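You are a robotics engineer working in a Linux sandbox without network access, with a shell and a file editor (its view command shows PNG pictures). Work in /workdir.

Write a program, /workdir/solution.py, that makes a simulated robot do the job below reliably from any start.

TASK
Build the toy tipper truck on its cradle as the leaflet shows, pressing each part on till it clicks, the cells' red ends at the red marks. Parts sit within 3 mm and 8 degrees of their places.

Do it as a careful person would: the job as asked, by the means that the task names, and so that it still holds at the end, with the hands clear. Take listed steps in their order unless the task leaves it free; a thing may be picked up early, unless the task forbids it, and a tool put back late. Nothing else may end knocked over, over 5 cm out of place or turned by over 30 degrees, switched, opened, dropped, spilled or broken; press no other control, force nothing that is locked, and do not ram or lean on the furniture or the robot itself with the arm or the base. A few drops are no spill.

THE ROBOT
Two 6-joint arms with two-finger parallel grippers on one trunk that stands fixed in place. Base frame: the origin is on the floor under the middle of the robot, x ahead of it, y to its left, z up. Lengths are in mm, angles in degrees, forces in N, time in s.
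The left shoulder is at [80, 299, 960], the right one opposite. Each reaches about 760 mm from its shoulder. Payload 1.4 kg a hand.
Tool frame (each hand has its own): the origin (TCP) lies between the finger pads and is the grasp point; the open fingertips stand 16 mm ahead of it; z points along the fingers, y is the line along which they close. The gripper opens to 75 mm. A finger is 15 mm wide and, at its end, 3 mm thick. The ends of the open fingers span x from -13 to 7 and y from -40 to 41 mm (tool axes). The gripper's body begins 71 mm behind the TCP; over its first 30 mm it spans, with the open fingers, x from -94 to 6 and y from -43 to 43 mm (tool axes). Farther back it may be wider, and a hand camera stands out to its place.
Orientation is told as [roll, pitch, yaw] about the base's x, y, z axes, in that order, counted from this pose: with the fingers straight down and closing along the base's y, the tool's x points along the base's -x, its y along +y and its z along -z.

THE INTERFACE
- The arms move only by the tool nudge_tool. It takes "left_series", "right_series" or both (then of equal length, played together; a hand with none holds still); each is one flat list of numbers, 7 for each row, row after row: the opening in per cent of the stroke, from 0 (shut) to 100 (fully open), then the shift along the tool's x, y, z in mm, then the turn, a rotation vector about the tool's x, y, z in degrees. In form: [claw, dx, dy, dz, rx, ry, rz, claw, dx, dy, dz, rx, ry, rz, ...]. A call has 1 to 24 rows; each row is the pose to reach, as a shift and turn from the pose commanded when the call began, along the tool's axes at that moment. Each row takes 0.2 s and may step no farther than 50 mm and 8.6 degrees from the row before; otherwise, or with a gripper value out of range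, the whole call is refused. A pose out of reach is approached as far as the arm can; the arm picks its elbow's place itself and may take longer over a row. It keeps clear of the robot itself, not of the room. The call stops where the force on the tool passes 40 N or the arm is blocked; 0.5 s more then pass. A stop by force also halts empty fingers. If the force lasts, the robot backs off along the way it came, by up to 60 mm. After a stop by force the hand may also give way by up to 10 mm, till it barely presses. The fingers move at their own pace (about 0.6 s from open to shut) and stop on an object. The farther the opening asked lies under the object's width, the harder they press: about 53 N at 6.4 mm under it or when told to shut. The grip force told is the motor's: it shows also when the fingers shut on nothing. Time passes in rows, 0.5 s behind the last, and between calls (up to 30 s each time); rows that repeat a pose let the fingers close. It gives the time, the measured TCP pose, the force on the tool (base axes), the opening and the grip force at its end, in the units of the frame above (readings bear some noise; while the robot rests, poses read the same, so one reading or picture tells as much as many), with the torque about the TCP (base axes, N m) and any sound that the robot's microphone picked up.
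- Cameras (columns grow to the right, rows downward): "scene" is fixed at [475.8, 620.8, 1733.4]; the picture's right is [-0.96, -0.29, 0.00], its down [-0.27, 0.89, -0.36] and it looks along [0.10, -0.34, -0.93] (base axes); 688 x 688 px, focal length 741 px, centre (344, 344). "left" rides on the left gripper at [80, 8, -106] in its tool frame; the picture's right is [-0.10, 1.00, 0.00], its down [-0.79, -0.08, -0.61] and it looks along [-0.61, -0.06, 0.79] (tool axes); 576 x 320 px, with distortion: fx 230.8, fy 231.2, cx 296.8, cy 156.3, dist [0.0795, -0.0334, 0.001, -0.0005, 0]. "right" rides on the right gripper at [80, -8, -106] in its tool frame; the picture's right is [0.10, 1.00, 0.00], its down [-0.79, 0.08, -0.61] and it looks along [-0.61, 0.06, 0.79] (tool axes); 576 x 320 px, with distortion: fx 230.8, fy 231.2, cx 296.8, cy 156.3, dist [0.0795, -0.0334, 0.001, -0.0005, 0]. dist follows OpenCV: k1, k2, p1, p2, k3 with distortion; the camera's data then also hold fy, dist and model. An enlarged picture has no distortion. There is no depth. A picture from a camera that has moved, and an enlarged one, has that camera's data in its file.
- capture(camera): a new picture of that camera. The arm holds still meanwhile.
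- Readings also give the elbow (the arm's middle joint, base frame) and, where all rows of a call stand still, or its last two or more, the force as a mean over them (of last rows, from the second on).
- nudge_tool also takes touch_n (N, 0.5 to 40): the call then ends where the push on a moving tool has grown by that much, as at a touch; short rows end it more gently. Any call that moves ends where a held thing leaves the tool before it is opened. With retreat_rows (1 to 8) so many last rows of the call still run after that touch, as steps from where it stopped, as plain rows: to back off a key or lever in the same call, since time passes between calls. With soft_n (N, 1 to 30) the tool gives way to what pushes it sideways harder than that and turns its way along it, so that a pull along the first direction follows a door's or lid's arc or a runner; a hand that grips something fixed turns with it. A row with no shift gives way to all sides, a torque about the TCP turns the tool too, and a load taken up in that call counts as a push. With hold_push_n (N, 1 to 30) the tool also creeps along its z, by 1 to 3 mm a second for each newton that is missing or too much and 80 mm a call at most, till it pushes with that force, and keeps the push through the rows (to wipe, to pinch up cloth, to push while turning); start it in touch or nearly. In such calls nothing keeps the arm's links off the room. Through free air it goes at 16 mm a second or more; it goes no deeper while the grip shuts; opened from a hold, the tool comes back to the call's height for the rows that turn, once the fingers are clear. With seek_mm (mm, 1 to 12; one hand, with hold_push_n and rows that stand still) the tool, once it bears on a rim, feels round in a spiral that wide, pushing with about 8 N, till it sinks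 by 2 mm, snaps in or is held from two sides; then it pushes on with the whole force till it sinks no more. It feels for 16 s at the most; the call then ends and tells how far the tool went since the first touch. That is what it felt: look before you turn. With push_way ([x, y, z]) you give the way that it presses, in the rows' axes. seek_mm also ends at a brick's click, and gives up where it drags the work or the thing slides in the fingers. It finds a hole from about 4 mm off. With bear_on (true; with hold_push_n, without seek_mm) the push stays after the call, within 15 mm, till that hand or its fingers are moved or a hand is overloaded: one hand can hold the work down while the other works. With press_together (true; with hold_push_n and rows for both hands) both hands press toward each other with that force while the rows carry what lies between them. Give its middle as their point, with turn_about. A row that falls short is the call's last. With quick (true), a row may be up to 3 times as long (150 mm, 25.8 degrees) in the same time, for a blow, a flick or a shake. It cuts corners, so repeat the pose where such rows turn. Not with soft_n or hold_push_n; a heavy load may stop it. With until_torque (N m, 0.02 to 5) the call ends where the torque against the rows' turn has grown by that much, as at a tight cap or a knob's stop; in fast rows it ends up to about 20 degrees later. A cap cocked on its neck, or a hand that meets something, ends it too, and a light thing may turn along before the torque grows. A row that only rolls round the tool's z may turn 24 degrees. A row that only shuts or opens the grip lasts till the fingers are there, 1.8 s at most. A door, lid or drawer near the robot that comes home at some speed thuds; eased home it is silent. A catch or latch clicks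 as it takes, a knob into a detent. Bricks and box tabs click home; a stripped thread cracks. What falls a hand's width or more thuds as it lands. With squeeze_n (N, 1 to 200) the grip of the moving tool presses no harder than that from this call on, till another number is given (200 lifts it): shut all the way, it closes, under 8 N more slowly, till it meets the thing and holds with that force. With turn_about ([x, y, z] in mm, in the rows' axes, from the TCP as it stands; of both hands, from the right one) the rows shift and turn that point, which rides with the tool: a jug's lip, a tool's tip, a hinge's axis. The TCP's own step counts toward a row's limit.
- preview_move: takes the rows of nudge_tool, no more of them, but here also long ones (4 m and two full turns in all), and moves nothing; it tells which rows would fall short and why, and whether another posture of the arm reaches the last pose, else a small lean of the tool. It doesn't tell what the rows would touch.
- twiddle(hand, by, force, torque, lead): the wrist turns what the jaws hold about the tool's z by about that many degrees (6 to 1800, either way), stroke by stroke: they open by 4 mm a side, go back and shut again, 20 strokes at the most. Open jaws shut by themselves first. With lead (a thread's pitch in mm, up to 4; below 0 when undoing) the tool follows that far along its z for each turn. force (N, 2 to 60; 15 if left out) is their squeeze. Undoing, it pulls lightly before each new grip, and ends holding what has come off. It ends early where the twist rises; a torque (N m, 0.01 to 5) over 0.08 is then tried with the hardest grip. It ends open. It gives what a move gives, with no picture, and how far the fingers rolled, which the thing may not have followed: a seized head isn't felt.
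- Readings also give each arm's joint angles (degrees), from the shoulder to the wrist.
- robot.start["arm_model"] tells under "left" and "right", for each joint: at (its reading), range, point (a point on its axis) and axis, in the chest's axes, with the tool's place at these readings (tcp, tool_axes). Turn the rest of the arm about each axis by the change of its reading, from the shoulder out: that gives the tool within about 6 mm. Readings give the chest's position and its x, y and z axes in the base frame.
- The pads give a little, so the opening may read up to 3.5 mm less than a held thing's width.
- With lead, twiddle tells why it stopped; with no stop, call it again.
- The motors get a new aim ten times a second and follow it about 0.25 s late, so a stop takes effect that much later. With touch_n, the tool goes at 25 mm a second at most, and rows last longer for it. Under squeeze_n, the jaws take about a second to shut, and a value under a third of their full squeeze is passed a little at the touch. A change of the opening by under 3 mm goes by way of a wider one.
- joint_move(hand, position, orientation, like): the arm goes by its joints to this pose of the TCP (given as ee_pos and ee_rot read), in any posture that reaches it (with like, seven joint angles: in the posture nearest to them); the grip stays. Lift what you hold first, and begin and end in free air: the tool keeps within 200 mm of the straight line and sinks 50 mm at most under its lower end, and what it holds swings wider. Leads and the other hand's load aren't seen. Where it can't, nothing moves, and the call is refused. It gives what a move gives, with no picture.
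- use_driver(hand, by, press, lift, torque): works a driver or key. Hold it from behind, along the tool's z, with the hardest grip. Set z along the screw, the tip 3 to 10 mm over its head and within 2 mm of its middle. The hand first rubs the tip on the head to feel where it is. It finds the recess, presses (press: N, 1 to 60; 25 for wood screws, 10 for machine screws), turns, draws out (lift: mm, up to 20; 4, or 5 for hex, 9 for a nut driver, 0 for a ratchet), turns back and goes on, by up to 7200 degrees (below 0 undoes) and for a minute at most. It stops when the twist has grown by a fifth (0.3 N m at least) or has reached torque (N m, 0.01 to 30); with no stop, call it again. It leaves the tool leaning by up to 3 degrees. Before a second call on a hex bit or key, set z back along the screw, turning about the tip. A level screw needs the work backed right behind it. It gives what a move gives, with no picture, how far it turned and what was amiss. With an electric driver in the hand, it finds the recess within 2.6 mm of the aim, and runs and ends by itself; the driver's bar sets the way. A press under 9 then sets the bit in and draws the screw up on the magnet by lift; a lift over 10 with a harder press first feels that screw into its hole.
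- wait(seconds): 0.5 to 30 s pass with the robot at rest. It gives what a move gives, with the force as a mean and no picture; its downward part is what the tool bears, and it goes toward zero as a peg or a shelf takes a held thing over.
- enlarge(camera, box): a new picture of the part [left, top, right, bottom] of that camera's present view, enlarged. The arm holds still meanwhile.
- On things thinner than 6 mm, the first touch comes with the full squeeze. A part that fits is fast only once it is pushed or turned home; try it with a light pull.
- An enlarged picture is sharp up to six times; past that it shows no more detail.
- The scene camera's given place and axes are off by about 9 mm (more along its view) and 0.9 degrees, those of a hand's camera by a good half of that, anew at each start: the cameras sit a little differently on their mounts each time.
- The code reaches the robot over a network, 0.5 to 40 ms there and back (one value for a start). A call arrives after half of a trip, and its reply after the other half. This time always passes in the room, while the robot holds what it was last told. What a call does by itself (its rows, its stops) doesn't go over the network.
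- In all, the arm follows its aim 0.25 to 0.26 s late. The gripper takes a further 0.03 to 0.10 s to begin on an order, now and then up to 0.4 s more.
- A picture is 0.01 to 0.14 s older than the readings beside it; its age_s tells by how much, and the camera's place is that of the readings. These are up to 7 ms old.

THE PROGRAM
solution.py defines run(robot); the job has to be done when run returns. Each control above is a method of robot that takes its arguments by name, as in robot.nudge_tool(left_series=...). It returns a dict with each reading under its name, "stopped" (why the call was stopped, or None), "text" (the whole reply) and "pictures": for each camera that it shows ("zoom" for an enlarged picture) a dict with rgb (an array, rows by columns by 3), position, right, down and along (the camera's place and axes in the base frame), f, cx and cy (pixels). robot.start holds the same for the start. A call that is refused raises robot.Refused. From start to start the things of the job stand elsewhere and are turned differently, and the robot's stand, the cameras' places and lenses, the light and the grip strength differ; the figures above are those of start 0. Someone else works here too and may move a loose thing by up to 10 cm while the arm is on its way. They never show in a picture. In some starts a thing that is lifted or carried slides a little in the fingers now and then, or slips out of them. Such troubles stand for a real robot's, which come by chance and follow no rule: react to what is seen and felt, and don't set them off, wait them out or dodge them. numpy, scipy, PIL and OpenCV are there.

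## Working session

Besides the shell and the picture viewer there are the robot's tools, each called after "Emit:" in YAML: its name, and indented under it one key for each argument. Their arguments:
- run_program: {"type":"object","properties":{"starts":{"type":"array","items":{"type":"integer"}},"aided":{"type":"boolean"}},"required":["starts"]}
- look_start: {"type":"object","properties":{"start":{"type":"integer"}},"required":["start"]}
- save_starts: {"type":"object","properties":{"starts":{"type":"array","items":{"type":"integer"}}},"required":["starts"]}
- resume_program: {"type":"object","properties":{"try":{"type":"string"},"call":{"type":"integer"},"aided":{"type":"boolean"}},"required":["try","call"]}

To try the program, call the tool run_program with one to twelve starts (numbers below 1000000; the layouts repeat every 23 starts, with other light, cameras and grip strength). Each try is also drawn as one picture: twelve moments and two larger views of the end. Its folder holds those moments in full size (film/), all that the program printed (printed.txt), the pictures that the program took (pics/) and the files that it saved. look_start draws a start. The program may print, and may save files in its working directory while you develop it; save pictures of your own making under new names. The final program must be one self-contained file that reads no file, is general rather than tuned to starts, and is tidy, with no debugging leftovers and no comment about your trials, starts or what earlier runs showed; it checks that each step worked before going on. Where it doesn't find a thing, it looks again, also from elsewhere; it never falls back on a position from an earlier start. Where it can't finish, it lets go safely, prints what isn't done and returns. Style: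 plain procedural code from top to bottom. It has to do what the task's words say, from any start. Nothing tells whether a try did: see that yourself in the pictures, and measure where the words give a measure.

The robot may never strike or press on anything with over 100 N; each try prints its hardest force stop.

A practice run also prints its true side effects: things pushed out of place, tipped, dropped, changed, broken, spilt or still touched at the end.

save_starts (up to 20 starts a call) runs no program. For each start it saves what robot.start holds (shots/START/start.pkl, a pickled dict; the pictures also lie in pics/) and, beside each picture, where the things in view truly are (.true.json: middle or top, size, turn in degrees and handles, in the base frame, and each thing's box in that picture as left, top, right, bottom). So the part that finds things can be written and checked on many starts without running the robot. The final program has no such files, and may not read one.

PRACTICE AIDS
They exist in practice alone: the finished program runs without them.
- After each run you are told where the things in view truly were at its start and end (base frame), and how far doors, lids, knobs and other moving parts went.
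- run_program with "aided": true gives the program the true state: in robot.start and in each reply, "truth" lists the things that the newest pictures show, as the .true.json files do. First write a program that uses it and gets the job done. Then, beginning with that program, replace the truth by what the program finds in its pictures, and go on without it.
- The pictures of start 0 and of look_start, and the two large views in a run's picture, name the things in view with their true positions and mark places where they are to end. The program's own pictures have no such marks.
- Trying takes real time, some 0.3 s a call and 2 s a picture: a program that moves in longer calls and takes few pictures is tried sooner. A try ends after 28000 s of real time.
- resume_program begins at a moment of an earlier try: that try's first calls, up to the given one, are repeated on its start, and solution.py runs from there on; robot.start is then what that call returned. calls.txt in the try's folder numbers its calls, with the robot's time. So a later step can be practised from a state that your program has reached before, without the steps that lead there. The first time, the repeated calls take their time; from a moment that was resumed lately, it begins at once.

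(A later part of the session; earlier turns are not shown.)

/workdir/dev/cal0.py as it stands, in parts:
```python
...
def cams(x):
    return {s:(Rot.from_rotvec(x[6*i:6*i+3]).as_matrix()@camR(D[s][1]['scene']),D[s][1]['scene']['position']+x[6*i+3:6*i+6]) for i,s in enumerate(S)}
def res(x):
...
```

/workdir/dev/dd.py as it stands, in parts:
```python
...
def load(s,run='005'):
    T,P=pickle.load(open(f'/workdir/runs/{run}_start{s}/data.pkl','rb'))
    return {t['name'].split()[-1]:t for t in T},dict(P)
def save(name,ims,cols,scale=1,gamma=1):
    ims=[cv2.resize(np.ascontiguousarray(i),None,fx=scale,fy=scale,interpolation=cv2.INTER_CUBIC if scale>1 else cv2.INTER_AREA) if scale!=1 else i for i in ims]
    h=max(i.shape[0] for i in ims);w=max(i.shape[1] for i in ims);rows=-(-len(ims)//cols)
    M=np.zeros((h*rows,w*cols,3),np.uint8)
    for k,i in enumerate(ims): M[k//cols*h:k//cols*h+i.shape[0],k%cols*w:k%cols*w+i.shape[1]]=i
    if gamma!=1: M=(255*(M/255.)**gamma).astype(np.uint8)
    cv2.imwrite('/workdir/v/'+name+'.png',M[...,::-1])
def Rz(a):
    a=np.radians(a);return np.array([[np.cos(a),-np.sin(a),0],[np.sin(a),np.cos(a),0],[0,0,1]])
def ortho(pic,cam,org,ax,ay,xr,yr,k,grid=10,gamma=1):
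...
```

View /workdir/v/a.png

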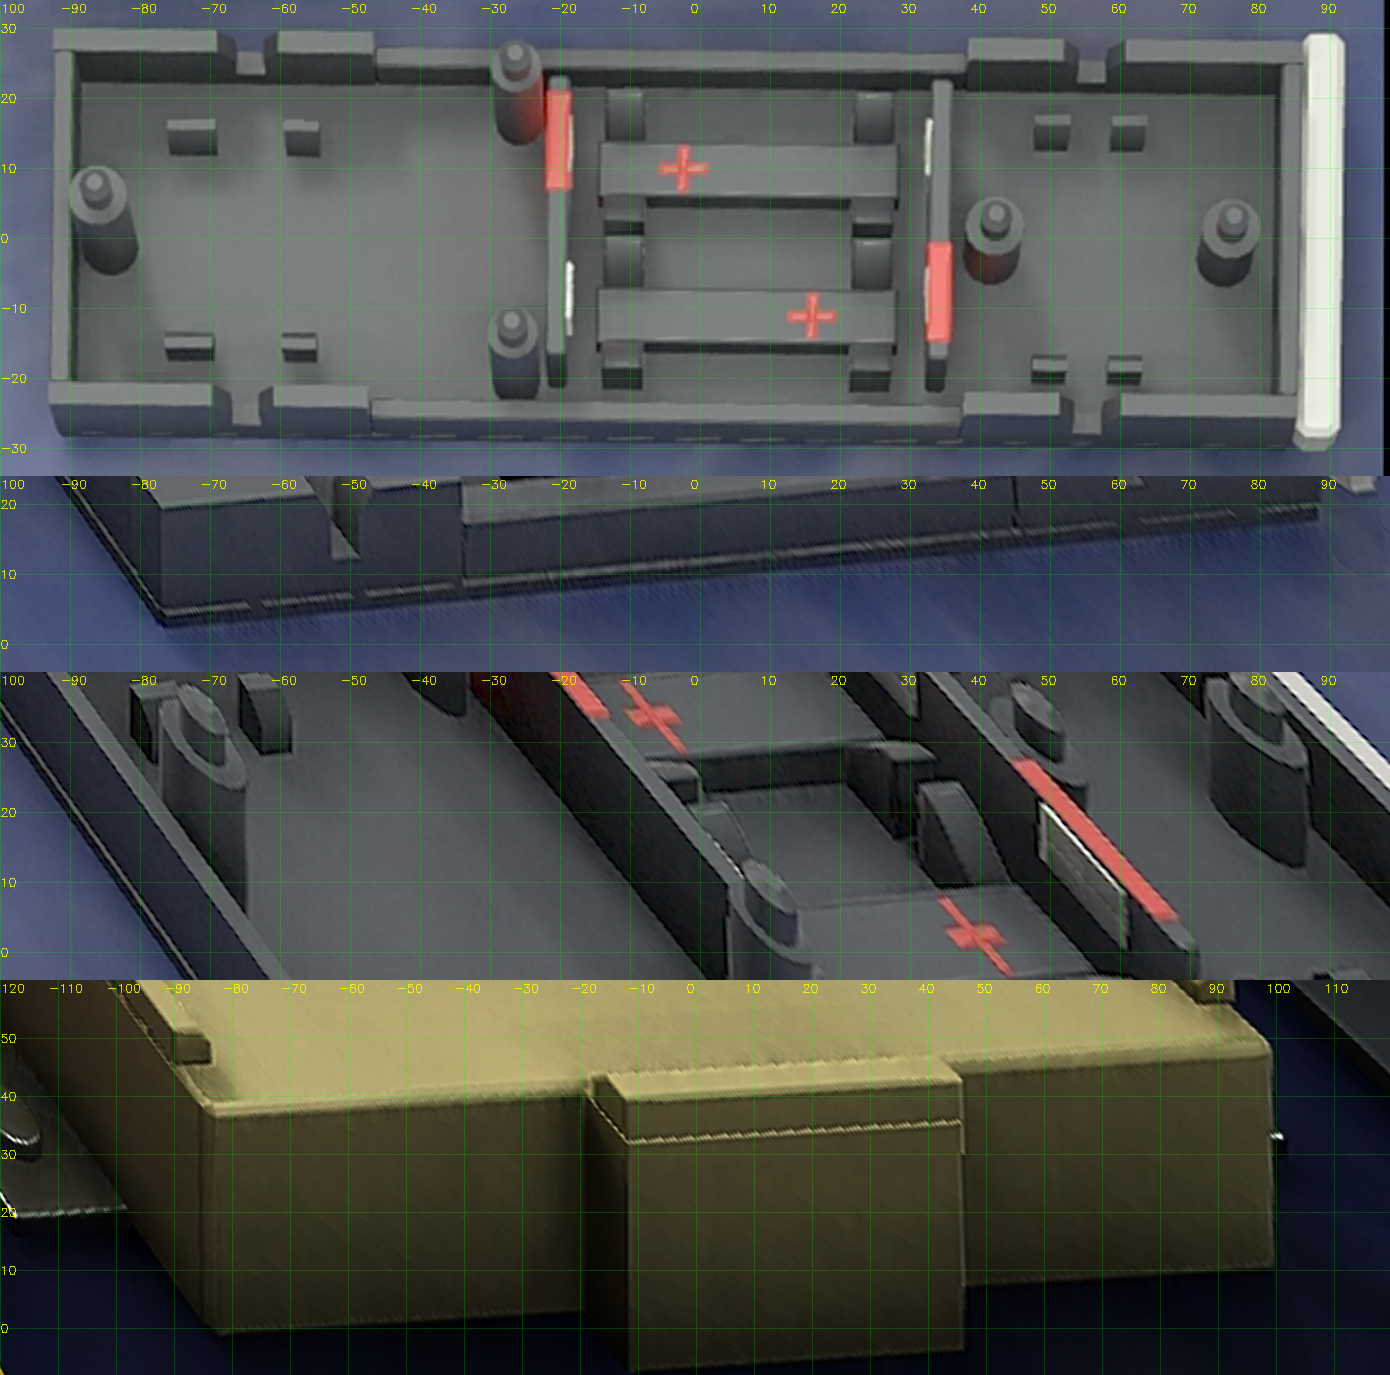

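```bash
cd /workdir/dev; cat > geo.py <<'EOF'
import cv2
import numpy as np
from scipy.spatial import ConvexHull, cKDTree
from scipy.spatial.transform import Rotation

# ---------------------------------------------------------------- poses (4 x 4 matrices, mm and degrees)


def shift(x=0.0, y=0.0, z=0.0):
    pose = np.eye(4)
    pose[:3, 3] = x, y, z
    return pose


def turn(x=0.0, y=0.0, z=0.0):
    pose = np.eye(4)
    pose[:3, :3] = Rotation.from_euler("xyz", [x, y, z], degrees=True).as_matrix()
    return pose


def inv(pose):
    return np.linalg.inv(pose)


def apply(pose, points):
    return np.asarray(points, float) @ pose[:3, :3].T + pose[:3, 3]


def from_six(six):
    """Pose from a shift and a rotation vector in degrees."""
    pose = shift(*six[:3])
    pose[:3, :3] = Rotation.from_rotvec(np.array(six[3:], float), degrees=True).as_matrix()
    return pose


def to_six(pose):
    return np.r_[pose[:3, 3], Rotation.from_matrix(pose[:3, :3]).as_rotvec(degrees=True)]


def heading(pose):
    return np.degrees(np.arctan2(pose[1, 0], pose[0, 0]))


def wrap(angle, period=360):
    return (angle + period / 2) % period - period / 2


# ---------------------------------------------------------------- shapes: lists of convex solids


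def box(x0, x1, y0, y1, z0, z1, bevel=0.0):
    cuts = bevel * (1 - np.eye(3)) if bevel else np.zeros((1, 3))
    return np.array([(x, y, z) for a, b, c in cuts for x in (x0 + a, x1 - a)
                     for y in (y0 + b, y1 - b) for z in (z0 + c, z1 - c)], float)


def prism(axis, a0, a1, outline):
    """An outline in the two other coordinates, drawn out along an axis."""
    return np.array([np.insert(np.array(p, float), axis, a) for a in (a0, a1) for p in outline])


def round_bar(axis, centre, *rings):
    """A solid of revolution; each ring is (place along the axis, radius)."""
    angles = np.arange(20) * np.pi / 10
    circle = np.c_[np.cos(angles), np.sin(angles)] * 1.008
    return np.vstack([np.insert(centre + r * circle, axis, a, 1) for a, r in rings])


def mirrored(*solids):
    return list(solids) + [s * [1, -1, 1] for s in solids]


def shape(solids):
    """Edges with the normals of their two faces, and the bounding planes of each solid."""
    ends, normals, planes, first = [], [], [], 0
    for points in solids:
        hull = ConvexHull(points)
        for face, neighbours in enumerate(hull.neighbors):
            for corner, other in enumerate(neighbours):
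                pair = hull.equations[[face, other], :3]
                if face < other and pair[0] @ pair[1] < 0.9999:
                    ends.append(np.delete(hull.simplices[face], corner) + first)
                    normals.append(pair)
        planes.append(np.unique(hull.equations.round(4), axis=0))
        first += len(points)
    return dict(solids=solids, corners=np.vstack(solids), ends=np.array(ends),
                normals=np.array(normals), planes=planes)


def edge_points(form, eye, spacing):
    """Points on the creases and silhouettes that face the eye: edge numbers and shares of their length."""
    a, b = form["corners"][form["ends"].T]
    front = np.einsum("eki,ei->ek", form["normals"], eye - a) > 0
    crease = np.einsum("ei,ei->e", form["normals"][:, 0], form["normals"][:, 1]) < 0.9
    shown = np.flatnonzero((front[:, 0] != front[:, 1]) | (crease & front[:, 0]))
    span = np.linalg.norm(np.cross(b - a, eye - a), axis=1) / np.linalg.norm(eye - (a + b) / 2, axis=1) ** 2
    count = np.minimum(np.rint(span[shown] / spacing), 200).astype(int)
    edges = np.repeat(shown, count)
    order = np.arange(len(edges)) - np.repeat(np.cumsum(count) - count, count)
    return edges, (order + 0.5) / np.repeat(count, count)


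def hidden(points, eye, form):
    """Which points a shape hides from the eye, all in the shape's frame."""
    result = np.zeros(len(points), bool)
    rays = eye - points
    for planes in form["planes"]:
        depth = points @ planes[:, :3].T + planes[:, 3] + 0.08
        rate = rays @ planes[:, :3].T
        cross = -depth / np.where(abs(rate) < 1e-9, 1e-9, rate)
        enter = np.where(rate <= -1e-9, cross, 0).max(1)
        leave = np.where(rate > -1e-9, cross, 1).min(1)
        result |= np.maximum(enter, 0) < np.minimum(leave, 1)
    return result


# ---------------------------------------------------------------- fitting shapes to pictures

BINS = 12


def find_edges(rgb):
    """Sub-pixel edge points of a picture and the angles of their normals."""
    image = cv2.GaussianBlur(rgb.astype(np.float32), (0, 0), 1.0)
    gx, gy = (cv2.Sobel(image, -1, dx, 1 - dx) / 8 for dx in (1, 0))
    xx, xy, yy = (cv2.GaussianBlur(m.mean(2), (0, 0), 0.6) for m in (gx * gx, gx * gy, gy * gy))
    angle = np.arctan2(2 * xy, xx - yy) / 2
    strength = np.sqrt(np.hypot(xx - yy, 2 * xy))
    floor = np.maximum(2.2 * np.median(strength), 0.5 + 0.007 * image.mean(2))
    rows, cols = np.indices(strength.shape, np.float32)
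    nx, ny = np.cos(angle), np.sin(angle)
    ahead, behind = (cv2.remap(strength, cols + s * nx, rows + s * ny, cv2.INTER_LINEAR) for s in (1, -1))
    ridge = (strength > floor) & (strength > ahead) & (strength >= behind)
    ridge[:2] = ridge[-2:] = ridge[:, :2] = ridge[:, -2:] = False
    off = (ahead - behind)[ridge] / (2 * (2 * strength - ahead - behind)[ridge])
    places = np.c_[cols[ridge] + off * nx[ridge], rows[ridge] + off * ny[ridge]] + 0.5
    return places, angle[ridge], (strength / floor)[ridge]


def make_view(picture):
    places, angles, strengths = find_edges(picture["rgb"])
    pose = shift(*picture["position"])
    pose[:3, :3] = Rotation.from_matrix(np.c_[picture["right"], picture["down"], picture["along"]]).as_matrix()
    return dict(rgb=picture["rgb"], f=picture["f"], centre=np.array([picture["cx"], picture["cy"]]), pose=pose,
                places=places, angles=angles, strengths=strengths, blockers=[], maps={},
                tree=cKDTree(np.c_[places, 4 * np.cos(2 * angles), 4 * np.sin(2 * angles)]))


def project(view, points):
    local = apply(inv(view["pose"]), points)
    return view["centre"] + view["f"] * local[..., :2] / np.maximum(local[..., 2:], 1)


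def edge_map(view, width):
    """For each direction, how much nearer each pixel is to such an edge than its surroundings are."""
    if width not in view["maps"]:
        layers = []
        for k in range(BINS):
            near = abs(wrap(view["angles"] - k * np.pi / BINS, np.pi)) < 0.27
            layer = 0
            for least in (1, 3):
                free = np.ones(view["rgb"].shape[:2], np.uint8)
                cols, rows = view["places"][near & (view["strengths"] > least)].astype(int).T
                free[rows, cols] = 0
                distance = np.minimum(cv2.distanceTransform(free, cv2.DIST_L2, 3), 99)
                layer = layer + np.exp(-0.5 * (distance / width) ** 2) / 2
            layer -= 0.7 * cv2.blur(layer, (int(8 * width) + 9,) * 2)
            layer[[0, -1]] = layer[:, [0, -1]] = 0
            layers.append(layer)
        view["maps"][width] = np.array(layers)
    return view["maps"][width]


def visible_edges(form, pose, view, gap=4):
    """Points about gap pixels apart on the edges that a view shows, and their directions (shape's frame)."""
    eye = apply(inv(pose), view["pose"][:3, 3])
    edges, share = edge_points(form, eye, gap / view["f"])
    a, b = form["corners"][form["ends"][edges].T]
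    points = a + (b - a) * share[:, None]
    pixels = project(view, apply(pose, points))
    keep = np.flatnonzero(((pixels > 3) & (pixels < np.array(view["rgb"].shape[1::-1]) - 3)).all(1))
    for other, place in [(form, pose)] + view["blockers"]:
        into = inv(place) @ pose
        keep = keep[~hidden(apply(into, points[keep]), apply(into, eye), other)]
    along = (b - a)[keep]
    return points[keep], along / np.linalg.norm(along, axis=1)[:, None], (edges[keep], share[keep])


def image_edges(view, pose, points, along):
    """Pixels of edge points and the unit normals of their edges in the picture."""
    pixels = project(view, apply(pose, points))
    tangent = project(view, apply(pose, points + 0.1 * along)) - pixels
    return pixels, tangent[:, ::-1] * [-1, 1] / (np.linalg.norm(tangent, axis=1)[:, None] + 1e-9)


def nearest_edges(view, pixels, normals):
    """Distance along each normal to the nearest like edge of the picture, and how far off that edge is."""
    angles = np.arctan2(normals[:, 1], normals[:, 0])
    apart, index = view["tree"].query(np.c_[pixels, 4 * np.cos(2 * angles), 4 * np.sin(2 * angles)])
    return np.einsum("ni,ni->n", view["places"][index] - pixels, normals), apart


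def pixel_rates(view, place, state, points):
    pixels = project(view, apply(place(state), points))
    return np.stack([(project(view, apply(place(state + 0.01 * e), points)) - pixels) / 0.01
                     for e in np.eye(len(state))], -1)


def search(form, place, state, views, rng):
    """The best states of a swarm that narrows down on maps of the pictures' edges."""
    seen = []
    for view in views:
        points, along, _ = visible_edges(form, place(state), view)
        some = rng.permutation(len(points))[:350]
        pixels, normals = image_edges(view, place(state), points[some], along[some])
        bins = np.rint(np.arctan2(normals[:, 1], normals[:, 0]) * BINS / np.pi).astype(int) % BINS
        seen.append((view, pixels, pixel_rates(view, place, state, points[some]), bins))
    rates = np.vstack([s[2] for s in seen]).reshape(-1, len(state))
    if len(rates) < 20:
        return []
    sensitivity = rates.T @ rates / len(rates)
    swarm = rng.normal(size=(4000, len(state))) * 1.2 - state
    for width in (8, 5, 3, 2, 1.3):
        score = -1.5 * ((swarm + state) ** 2).sum(1)
        for view, pixels, rate, bins in seen:
            layers = edge_map(view, width)
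            cols, rows = ((pixels[:, k] + swarm @ rate[:, k].T).astype(int).clip(0, layers.shape[2 - k] - 1)
                          for k in (0, 1))
            score += layers[bins, rows, cols].sum(1)
        best = swarm[np.argsort(-score)[:120]]
        spread = np.linalg.cholesky(np.linalg.inv(sensitivity / (0.5 * width) ** 2 + 4 * np.eye(len(state))))
        swarm = np.vstack([best, np.repeat(best, 15, 0) + rng.normal(size=(1800, len(state))) @ spread.T])
    chosen = []
    for candidate in best:
        if all((candidate - c) @ sensitivity @ (candidate - c) > 4 for c in chosen):
            chosen.append(candidate)
    return [state + c for c in chosen[:3]]


def refine(form, place, state, views):
    """Least squares on the distances to the pictures' edges: the state and the share of edges found."""
    for widths in ((2.5, 2, 1.5, 1.2), (1.2, 1, 0.8, 0.8, 0.8)):
        seen = [(view, *visible_edges(form, place(state), view)[:2]) for view in views]
        for width in widths:
            matrix, pull, found = np.eye(len(state)), -state, []
            for view, points, along in seen:
                pixels, normals = image_edges(view, place(state), points, along)
                miss, apart = nearest_edges(view, pixels, normals)
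                rates = np.einsum("ni,nik->nk", normals, pixel_rates(view, place, state, points))
                weight = (apart < 2 + 2 * width) / (1 + (miss / width) ** 2) ** 2
                matrix += (rates.T * weight) @ rates
                pull = pull + rates.T @ (weight * miss)
                found.append(weight * (apart < 2.5))
            state = state + np.linalg.solve(matrix, pull)
    found = np.concatenate(found)
    return state, (found.sum() - 0.2 * state @ state) / max(len(found), 30)


def fit(form, pose, views, spread, pivot=None, wide=True):
    """Fit a shape to pictures. spread: how far it may be off along and about the pivot's axes."""
    pivot = pose if pivot is None else pivot
    axes = np.diag(np.array(spread, float))[:, np.array(spread) > 0]
    rest = inv(pivot) @ pose

    def place(state):
        return pivot @ from_six(axes @ state) @ rest

    starts = [np.zeros(axes.shape[1])]
    if wide:
        starts += search(form, place, starts[0], views, np.random.default_rng(0))
    state, share = max((refine(form, place, s, views) for s in starts), key=lambda result: result[1])
    return place(state), share
EOF
cat >> dd.py <<'EOF'
def overlay(view,items,gamma=0.7,scale=1,gap=3):
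    import geo
    im=(255*(view['rgb']/255.)**gamma).astype(np.uint8)
    im=cv2.resize(im,None,fx=scale,fy=scale,interpolation=cv2.INTER_CUBIC)
    for form,pose in items:
        p,a,_=geo.visible_edges(form,pose,view,gap)
        if not len(p): continue
        px,n=geo.image_edges(view,pose,p,a);m,ap=geo.nearest_edges(view,px,n)
        for q,ok in zip(px*scale,(abs(m)<1)&(ap<2.5)):
            x,y=int(q[0]),int(q[1]);im[y:y+1+(scale>1.2),x:x+1+(scale>1.2)]=(0,255,0) if ok else (255,0,255)
    return im
EOF
cat > o2.py <<'EOF'
from dd import *
import geo
def cam(P): p=geo.make_view(P['beacon'])['pose'];return p[:3,:3],p[:3,3]
T,P=load(2);c=cam(P);R=Rz(-135)
ims=[ortho(P['cradle'],c,[603,172,788],R[:,0],R[:,1],(-125,125),(-45,45),5.5,gamma=1.5)]
ims+=[ortho(P['all'],c,[603,172,748],R[:,0],R[:,1],(-340,360),(-270,120),1375/700,grid=20)]
save('a',[np.vstack([i[:,:1370] for i in ims])],1)
T,P=load(10);T2,P2=load(2)
save('b',[P['cab']['rgb'][80:600,80:600],P['bed']['rgb'][80:600],P2['cab']['rgb'][80:600,80:600],P['rack']['rgb'][80:600]],2,1,0.8)
EOF
python3 o2.py
```

```text
(no output)
```

View /workdir/v/a.png

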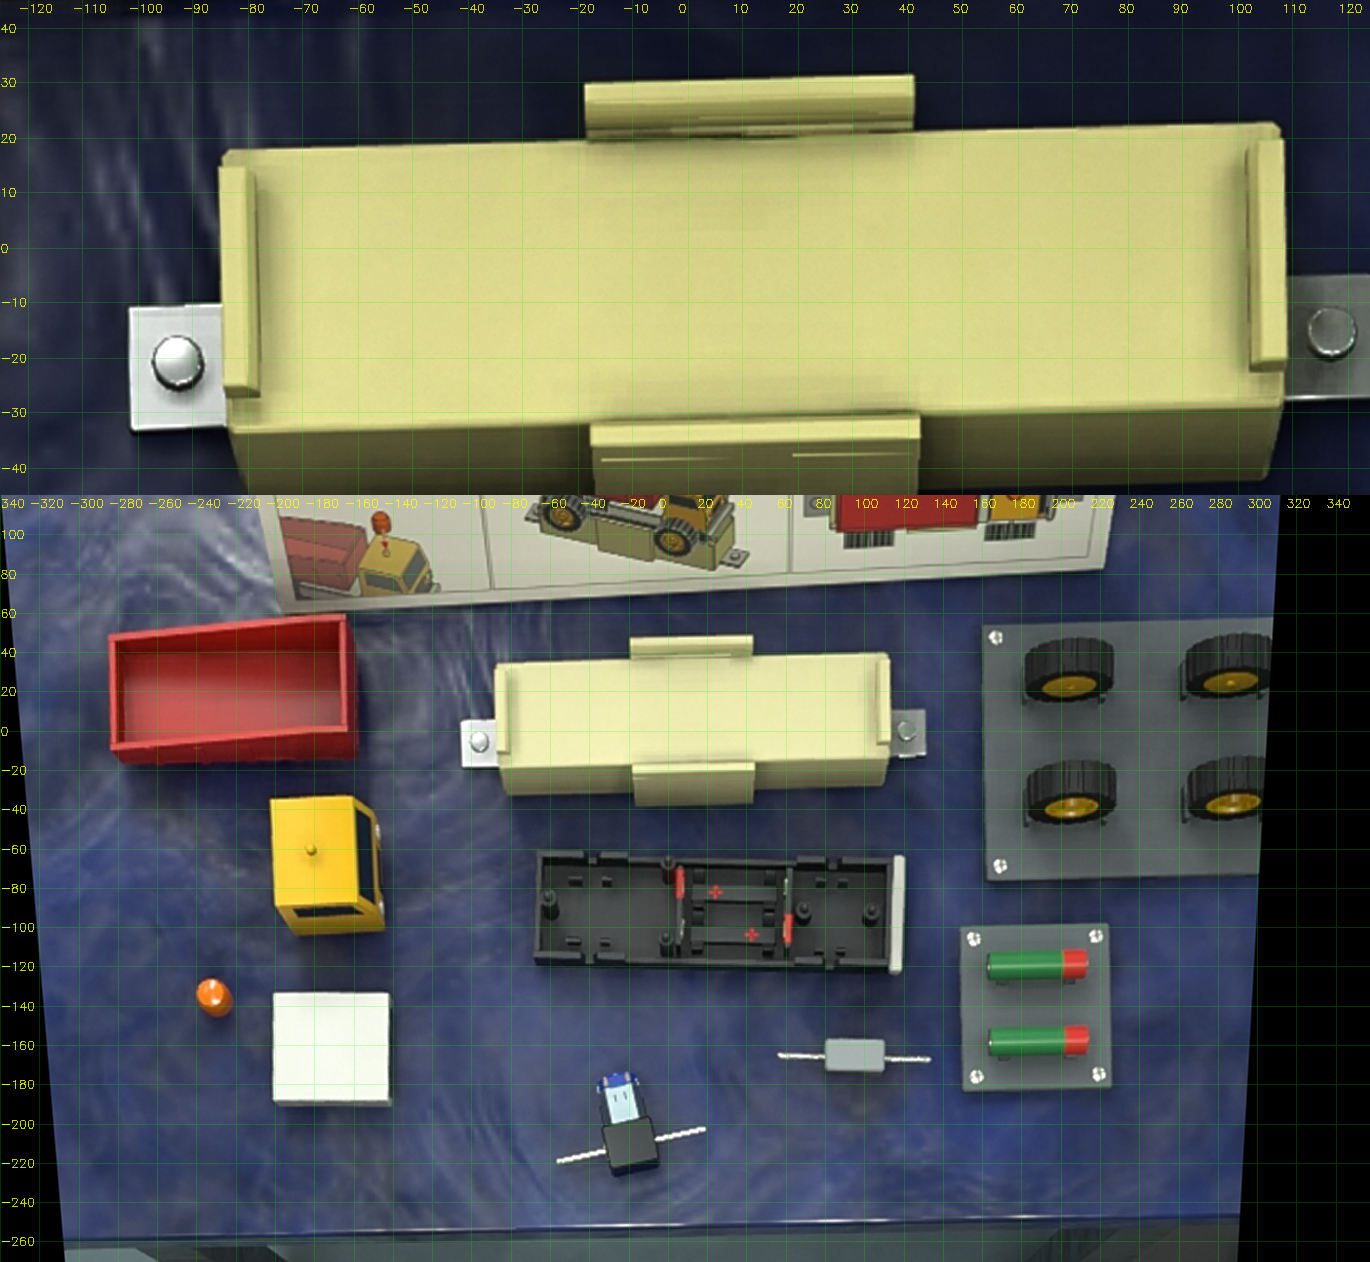

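View /workdir/v/b.png

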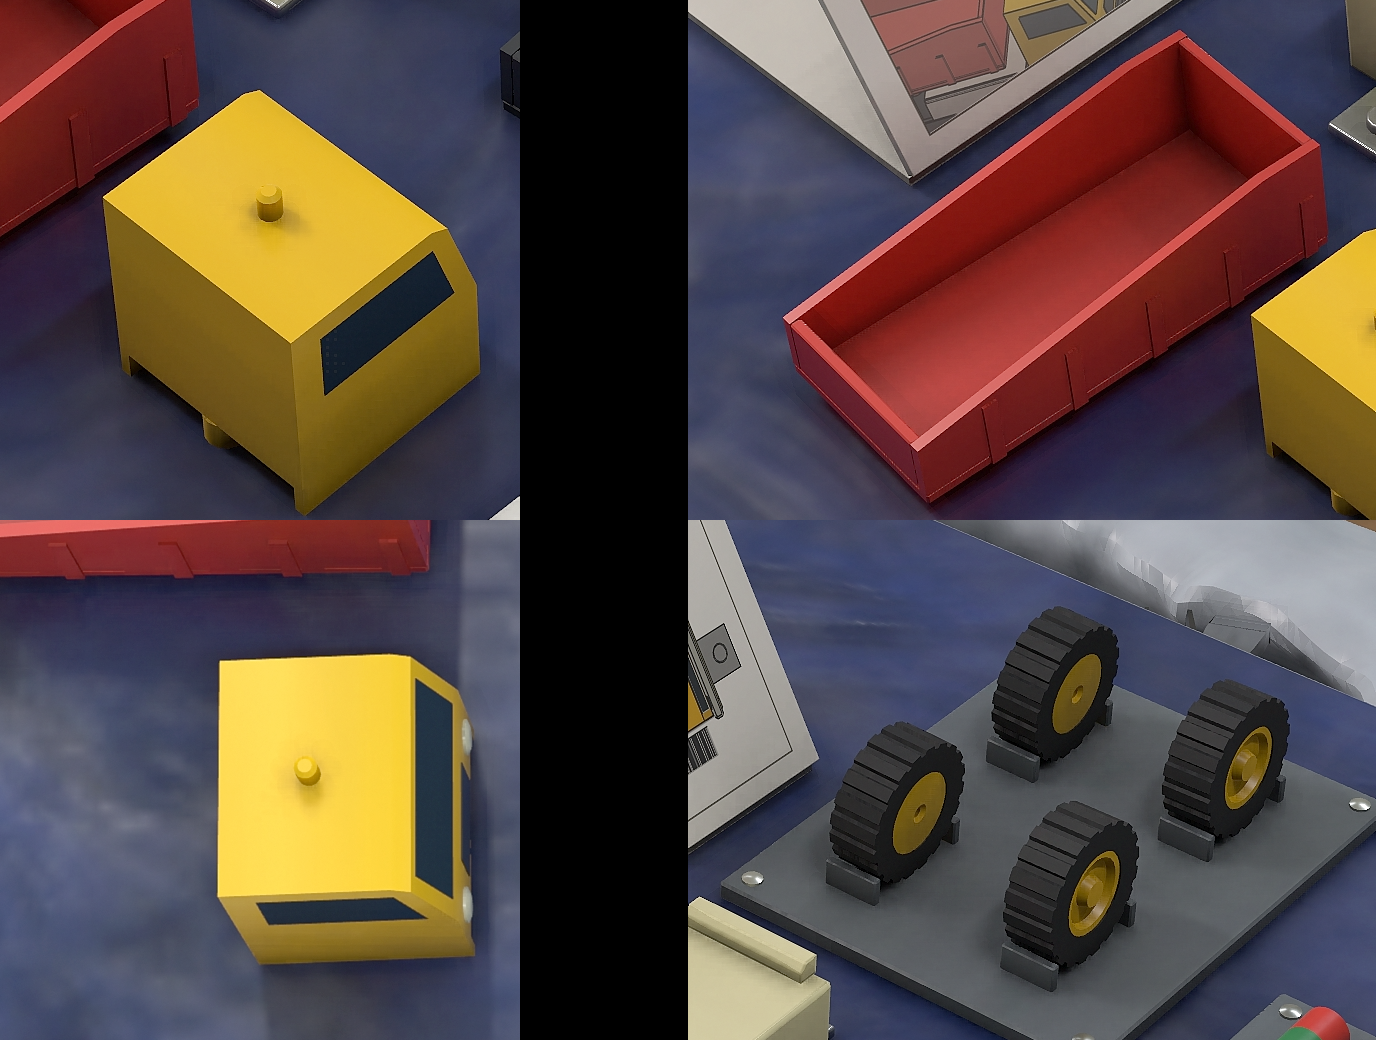

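```bash
cd /workdir/dev; cat > pm.py <<'EOF'
from geo import *
class PD(dict):
    __getattr__=dict.__getitem__
P0=PD(
 cl=96,cw=25,ch=40,cb=1.2,el0=91,el1=96,elw=20,elh=46,elc=2,sl=30,sw1=31,sw0=27,slh=46,tb=118,tbw=11,tbh=2,
 rx0=152,rx1=320,ry0=-72,ry1=58,rh=4,px0=136,px1=212,py0=-181,py1=-98,ph=4,
 lx0=-209,lx1=211,ly=77,lz=1,lty=226,ltz=258,ty=-247,
 L=90,W=26,wi=23,fl=2.5,wh=16,wl=11,xr=-62,xf=59,sg=2,sc=1.5,sb=7,m0=-43,m1=41,ew=87,eh=16,bx=96,bw=29,bz0=8,bz1=16,
 p1=-81,p2=-23,p2y=19,p3=45,p4=78,pr=4,gr=2,prh=28,pfh=17,grh=34,gfh=23,b0=-18.5,b1=-16,b2=36,b3=38.5,bwy=19,bh=20,cy=10.5,rm=7,cx0=-11,cx1=31,cbw=4,cbh=6,kx0=1,kx1=19,
 gx0=-11,gx1=11,gw=12,gh=23,gb=1,gf=25,gfw=10,gfh2=2.5,mx=37,mc=32,mz=13,mr=10,mf=7.5,rl=40,rz=7.5,rr=1.5,
 ax=8,aw=15,ah=14,ab=1,arl=40,arz=7.5,
 vl=29,vw=27,vh=19.5,vs=9,vi=24.5,vt=22,vt0=20,vt1=22,
 k0=-23,k1=23,kw=26,kz=6,kh=50,kx=15,km=32,ki=23.5,kp=-5,kpr=2.5,kph=56,w0=-19,w1=16,w2=11,wz0=34,wz1=47,ksx=-17,
 dl=60,dw=28,di=25,dz=6,df=9,dh0=28,dh1=42,dk=45,dr=-62,dfi=57,dri=-58,
 nr=8,nr2=6.5,nh=17,nm=13,
 wr=22,ww=8,hr=11.5,hh=2.8,er=7,el=25,eb=13)
def fixed(p):
    cr=[box(-p.cl,p.cl,-p.cw,p.cw,-2,p.ch,p.cb)]
    for s in(1,-1):
        cr.append(prism(1,-p.elw,p.elw,[(p.el0,p.ch),(p.el0,p.elh-p.elc),(p.el0+p.elc,p.elh),(p.el1,p.elh),(p.el1,p.ch)])*[s,1,1])
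        cr.append(box(p.cl,p.tb,-p.tbw,p.tbw,0,p.tbh)*[s,1,1])
    cr+=mirrored(box(-p.sl,p.sl,p.cw-1,p.sw1,0,p.ch),prism(0,-p.sl,p.sl,[(p.sw0,p.ch),(p.sw0,p.slh-p.elc),(p.sw0+p.elc,p.slh),(p.sw1,p.slh),(p.sw1,p.ch)]))
    cr[0][:,2]=np.maximum(cr[0][:,2],0)
    cr+=[box(p.rx0,p.rx1,p.ry0,p.ry1,0,p.rh,1),box(p.px0,p.px1,p.py0,p.py1,0,p.ph,1)]
    cr.append(prism(0,p.lx0,p.lx1,[(p.ly,p.lz),(p.lty,p.ltz),(p.lty+1.7,p.ltz-1),(p.ly+1.7,p.lz-1)]))
    return cr
def chassis(p):
    def wall(a,b,ca,cb): return prism(1,p.wi,p.W,[(a,0),(a,p.wh-3*ca-.01),(a+p.sc*ca+.01,p.wh),(b-p.sc*cb-.01,p.wh),(b,p.wh-3*cb-.01),(b,0)])
    s=[box(-p.L,p.L,-p.W,p.W,0,p.fl),box(-p.L,-p.ew,-p.wi,p.wi,0,p.eh),box(p.ew,p.L,-p.wi,p.wi,0,p.eh),box(p.L,p.bx,-p.bw,p.bw,p.bz0,p.bz1,1)]
    s+=mirrored(wall(-p.L,p.xr-p.sg,0,1),wall(p.xr+p.sg,p.m0,1,0),wall(p.m1,p.xf-p.sg,0,1),wall(p.xf+p.sg,p.L,1,0),box(p.m0,p.m1,p.wi,p.W,0,p.wl),
       box(p.xr-p.sg,p.xr+p.sg,p.wi,p.W,0,p.sb),box(p.xf-p.sg,p.xf+p.sg,p.wi,p.W,0,p.sb),box(p.cx0,p.cx1,p.cy-p.cbw,p.cy+p.cbw,p.fl,p.cbh))
    for x,y,h,g in((p.p1,0,p.prh,p.grh),(p.p2,p.p2y,p.prh,p.grh),(p.p2,-p.p2y,p.prh,p.grh),(p.p3,0,p.pfh,p.gfh),(p.p4,0,p.pfh,p.gfh)):
        s+=[round_bar(2,(x,y),(p.fl,p.pr),(h,p.pr)),round_bar(2,(x,y),(h,p.gr),(g-1,p.gr),(g,p.gr-1))]
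    s+=[box(p.b0,p.b1,-p.bwy,p.bwy,p.fl,p.bh),box(p.b2,p.b3,-p.bwy,p.bwy,p.fl,p.bh)]
    s+=[box(p.b0-.3,p.b1+.3,p.cy-p.rm,p.cy+p.rm,p.bh,p.bh+.3),box(p.b2-.3,p.b3+.3,-p.cy-p.rm,-p.cy+p.rm,p.bh,p.bh+.3)]
    for x,y in((p.kx0,p.cy),(p.kx1,-p.cy)): s+=[box(x-3.5,x+3.5,y-.6,y+.6,p.cbh,p.cbh+.2),box(x-.6,x+.6,y-3.5,y+3.5,p.cbh,p.cbh+.2)]
    return s
def gearbox(p):
    def mot(a,b):
        m=round_bar(0,(0,p.mz),(a,p.mr),(b,p.mr));m[:,2]=m[:,2].clip(p.mz-p.mf,p.mz+p.mf);return m
    return [box(p.gx0,p.gx1,-p.gw,p.gw,0,p.gh,p.gb),box(p.gx1,p.gf,-p.gfw,p.gfw,0,p.gfh2),mot(p.gx1,p.mc),mot(p.mc,p.mx),round_bar(1,(0,p.rz),(-p.rl,p.rr),(p.rl,p.rr))]
def axle(p): return [box(-p.ax,p.ax,-p.aw,p.aw,0,p.ah,p.ab),round_bar(1,(0,p.arz),(-p.arl,p.rr),(p.arl,p.rr))]
def cover(p): return [box(-p.vl,p.vl,-p.vw,p.vw,p.vh-2,p.vh)]+mirrored(box(-p.vl,p.vl,p.vi,p.vw,p.vs,p.vh-2),box(-p.vt,p.vt,p.vt0,p.vt1,0,p.vh-2))
def cab(p):
    return [prism(1,-p.kw,p.kw,[(p.k0,p.kz),(p.k0,p.kh),(p.kx,p.kh),(p.k1,p.km),(p.k1,p.kz)]),round_bar(2,(p.kp,0),(p.kh,p.kpr),(p.kph-1,p.kpr),(p.kph,p.kpr-1)),round_bar(2,(p.ksx,0),(0,4),(p.kz,4))]+mirrored(box(p.k0,p.k1,p.ki,p.kw,0,p.kz),prism(1,p.kw,p.kw+.2,[(p.w0,p.wz0),(p.w0,p.wz1),(p.w2,p.wz1),(p.w1,p.wz0)]))
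def bed(p):
    return [box(-p.dl,p.dl,-p.dw,p.dw,p.dz,p.df),box(p.dfi,p.dl,-p.di,p.di,p.df,p.dh1),box(p.dr,p.dri,-p.di,p.di,p.df,p.dh0)]+mirrored(prism(1,p.di,p.dw,[(-p.dl,p.df),(-p.dl,p.dh0),(p.dk,p.dh1),(p.dl,p.dh1),(p.dl,p.df)]))
def beacon(p): return [round_bar(2,(0,0),(0,p.nr),(p.nm,p.nr),(p.nh,p.nr2))]
def wheel(p): return [round_bar(1,(0,0),(-p.ww,p.wr),(p.ww,p.wr)),round_bar(1,(0,0),(-p.ww-.1,p.hr),(p.ww+.1,p.hr))]
def cell(p): return [round_bar(0,(0,0),(-p.el,p.er),(p.eb,p.er)),round_bar(0,(0,0),(p.eb,p.er),(p.el,p.er))]
M=dict(fixed=fixed,chassis=chassis,gearbox=gearbox,axle=axle,cover=cover,cab=cab,bed=bed,beacon=beacon,wheel=wheel,cell=cell)
EOF
cat > j0.py <<'EOF'
from dd import *
from pm import *
import time
np.set_printoptions(suppress=True,linewidth=200,precision=2)
F={n:shape(f(P0)) for n,f in M.items()}
WB=shift(591,168,748)@turn(z=-135)
off=dict(chassis=-3,gearbox=-13,axle=0,cover=0,cab=-1,bed=1,beacon=0)
out={}
for s in [0,1,2,6,10,11]:
    T,Pp=pickle.load(open(f'/workdir/runs/005_start{s}/data.pkl','rb'));Pp=dict(Pp)
    t0=time.time()
    V={n:make_view(p) for n,p in Pp.items()}
    w,q=fit(F['fixed'],WB,[V['all'],V['scene']],[12,12,12,1,1,1]);w,q=fit(F['fixed'],w,[V[n] for n in('all','cradle','rack','cells','leaflet')],[2,2,4,.3,.3,.3])
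    cam=inv(w)@V['all']['pose']
    for v in V.values(): v['pose']=cam
    print(s,to_six(inv(WB)@w),round(q,2),round(time.time()-t0,1));parts=[]
    for t in T:
        n=t['name'].split()[-1]
        if n not in M: continue
        c=np.array(t['centre']);
        if n in off: c[2]=748
        p=inv(WB)@shift(*c)@turn(z=t['yaw'])@shift(off.get(n,0))
        vs={'wheel':['rack'],'cell':['cells'],'chassis':['chassis','chassisF','chassisR']}.get(n,[n])
        p2,q=fit(F[n],p,[V[k] for k in vs],[3,3,0,0,0,1.5 if n!='beacon' else 0]);print('  ',n,to_six(inv(p)@p2)[[0,1,5]],round(q,2),end='')
        parts.append([n,p2,vs,t])
    print()
    out[s]=(cam,parts)
    if s==10:
        save('a',[overlay(V[k],[(F['fixed'],np.eye(4))]+[(F[n],p) for n,p,_,_ in parts]) for k in('all','chassis','cab','gearbox')],2)
pickle.dump((P0,out),open('j.pkl','wb'))
EOF
python3 j0.py
```

```text
0 [-15.24  -2.4    9.22   1.38   4.35   0.94] 0.25 9.5
   chassis [12.7   0.65  0.63] 0.22   gearbox [  2.45 -11.86  -0.17] 0.25   axle [  3.9  -12.64   0.72] 0.37   wheel [14.53  4.02  1.68] 0.23   wheel [7.6  2.83 0.96] 0.12   wheel [16.32  2.59 -0.32] 0.41   wheel [7.06 4.4  1.2 ] 0.13   cell [3.5  3.14 0.23] 0.45   cell [4.04 2.6  0.45] 0.48   cover [11.48 -0.5   0.31] 0.41   cab [11.93 -2.8   0.21] 0.2   beacon [-1.29  0.19  0.  ] 0.14   bed [ 6.97 -5.19  1.78] 0.27
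1 [-43.66   6.74  32.89  -1.43   1.42   0.87] 0.22 10.5
   chassis [8.47 0.08 0.32] 0.19   gearbox [ 4.51 -1.94  1.78] 0.07   axle [  0.28 -14.93  -0.04] 0.3   wheel [13.24  0.49  1.73] 0.25   wheel [15.38  2.61  1.42] 0.29   wheel [ 1.34  1.18 -1.05] 0.17   wheel [ 8.74 -0.58 -0.48] 0.18   cell [12.68  2.32  0.22] 0.35   cell [ 1.35  1.8  -0.17] 0.26   cover [ 4.11 -0.91  0.95] 0.21   cab [ 3.58 -3.34  2.6 ] 0.08   beacon [-0.08 -0.21  0.  ] 0.04   bed [ 3.7  -4.36  0.66] 0.26
2 [-1.6  -1.13  1.39 -0.23  2.4   1.76] 0.2 8.4
   chassis [13.94  1.14  0.55] 0.23   gearbox [ -0.6  -13.41   0.16] 0.22   axle [  2.01 -13.03   0.21] 0.28   wheel [14.7   2.04 -1.42] 0.3   wheel [5.04 1.79 0.15] 0.1   wheel [15.33  1.41 -0.71] 0.25   wheel [ 7.41  1.01 -0.55] 0.12   cell [0.32 2.11 0.16] 0.44   cell [1.36 1.63 0.3 ] 0.4   cover [-0.2   1.06  0.42] 0.15   cab [ 7.38 -2.57 -0.16] 0.15   beacon [ 2.02 -1.95 -0.  ] 0.02   bed [ 8.46 -4.52  0.68] 0.17
6 [-6.75  9.31  7.55 -0.97 -0.34  0.71] 0.23 9.5
   chassis [14.77 -0.68  0.06] 0.25   gearbox [ -0.08 -13.09   0.76] 0.22   axle [  3.06 -13.21   0.34] 0.37   wheel [13.9   1.48  0.08] 0.33   wheel [14.19  2.6   0.15] 0.34   wheel [13.79  1.21  1.47] 0.19   wheel [14.09  2.51  1.61] 0.18   cell [12.44  1.81  0.38] 0.46   cell [13.1   1.35  0.35] 0.46   cover [13.95 -0.79  0.74] 0.39   cab [15.57 -2.77 -0.04] 0.31   beacon [11.65 -8.45  0.  ] 0.52   bed [ 0.38  0.36 -0.12] 0.26
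10 [ -0.28   2.1  -12.75   1.52   0.86  -1.26] 0.23 9.8
   chassis [11.79 -1.86  1.21] 0.17   gearbox [ -4.21 -11.45   0.67] 0.18   axle [  3.86 -14.75   0.17] 0.32   wheel [14.01  1.57 -0.47] 0.28   wheel [16.22  3.72 -0.27] 0.28   wheel [13.16  1.57  0.56] 0.31   wheel [15.08  3.65  0.56] 0.34   cell [3.57 1.28 1.17] 0.32   cell [3.25 1.05 0.51] 0.27   cover [10.82 -2.73  0.32] 0.48   cab [11.24 -2.39  0.49] 0.22   beacon [ 4.73 -8.66  0.  ] 0.59   bed [ 9.41 -3.72  0.57] 0.34
11 [-16.4   14.91  -7.69  -0.29  -0.9   -0.54] 0.21 9.0
   chassis [13.8  -1.7   0.05] 0.25   gearbox [  2.48 -12.91   0.75] 0.19   axle [  2.81 -13.93   0.65] 0.37   wheel [13.53  1.14  0.31] 0.31   wheel [13.39  2.53  0.28] 0.33   wheel [12.91  1.48  1.86] 0.2   wheel [ 4.05 -1.33 -0.26] 0.15   cell [13.43  0.45  0.61] 0.55   cell [1.62 0.18 0.66] 0.39   cover [10.75 -7.99  0.95] 0.41   cab [11.92 -5.69  0.59] 0.27   beacon [11.41 -2.64 -0.  ] 0.46   bed [ 5.46 -3.42  0.92] 0.35
```

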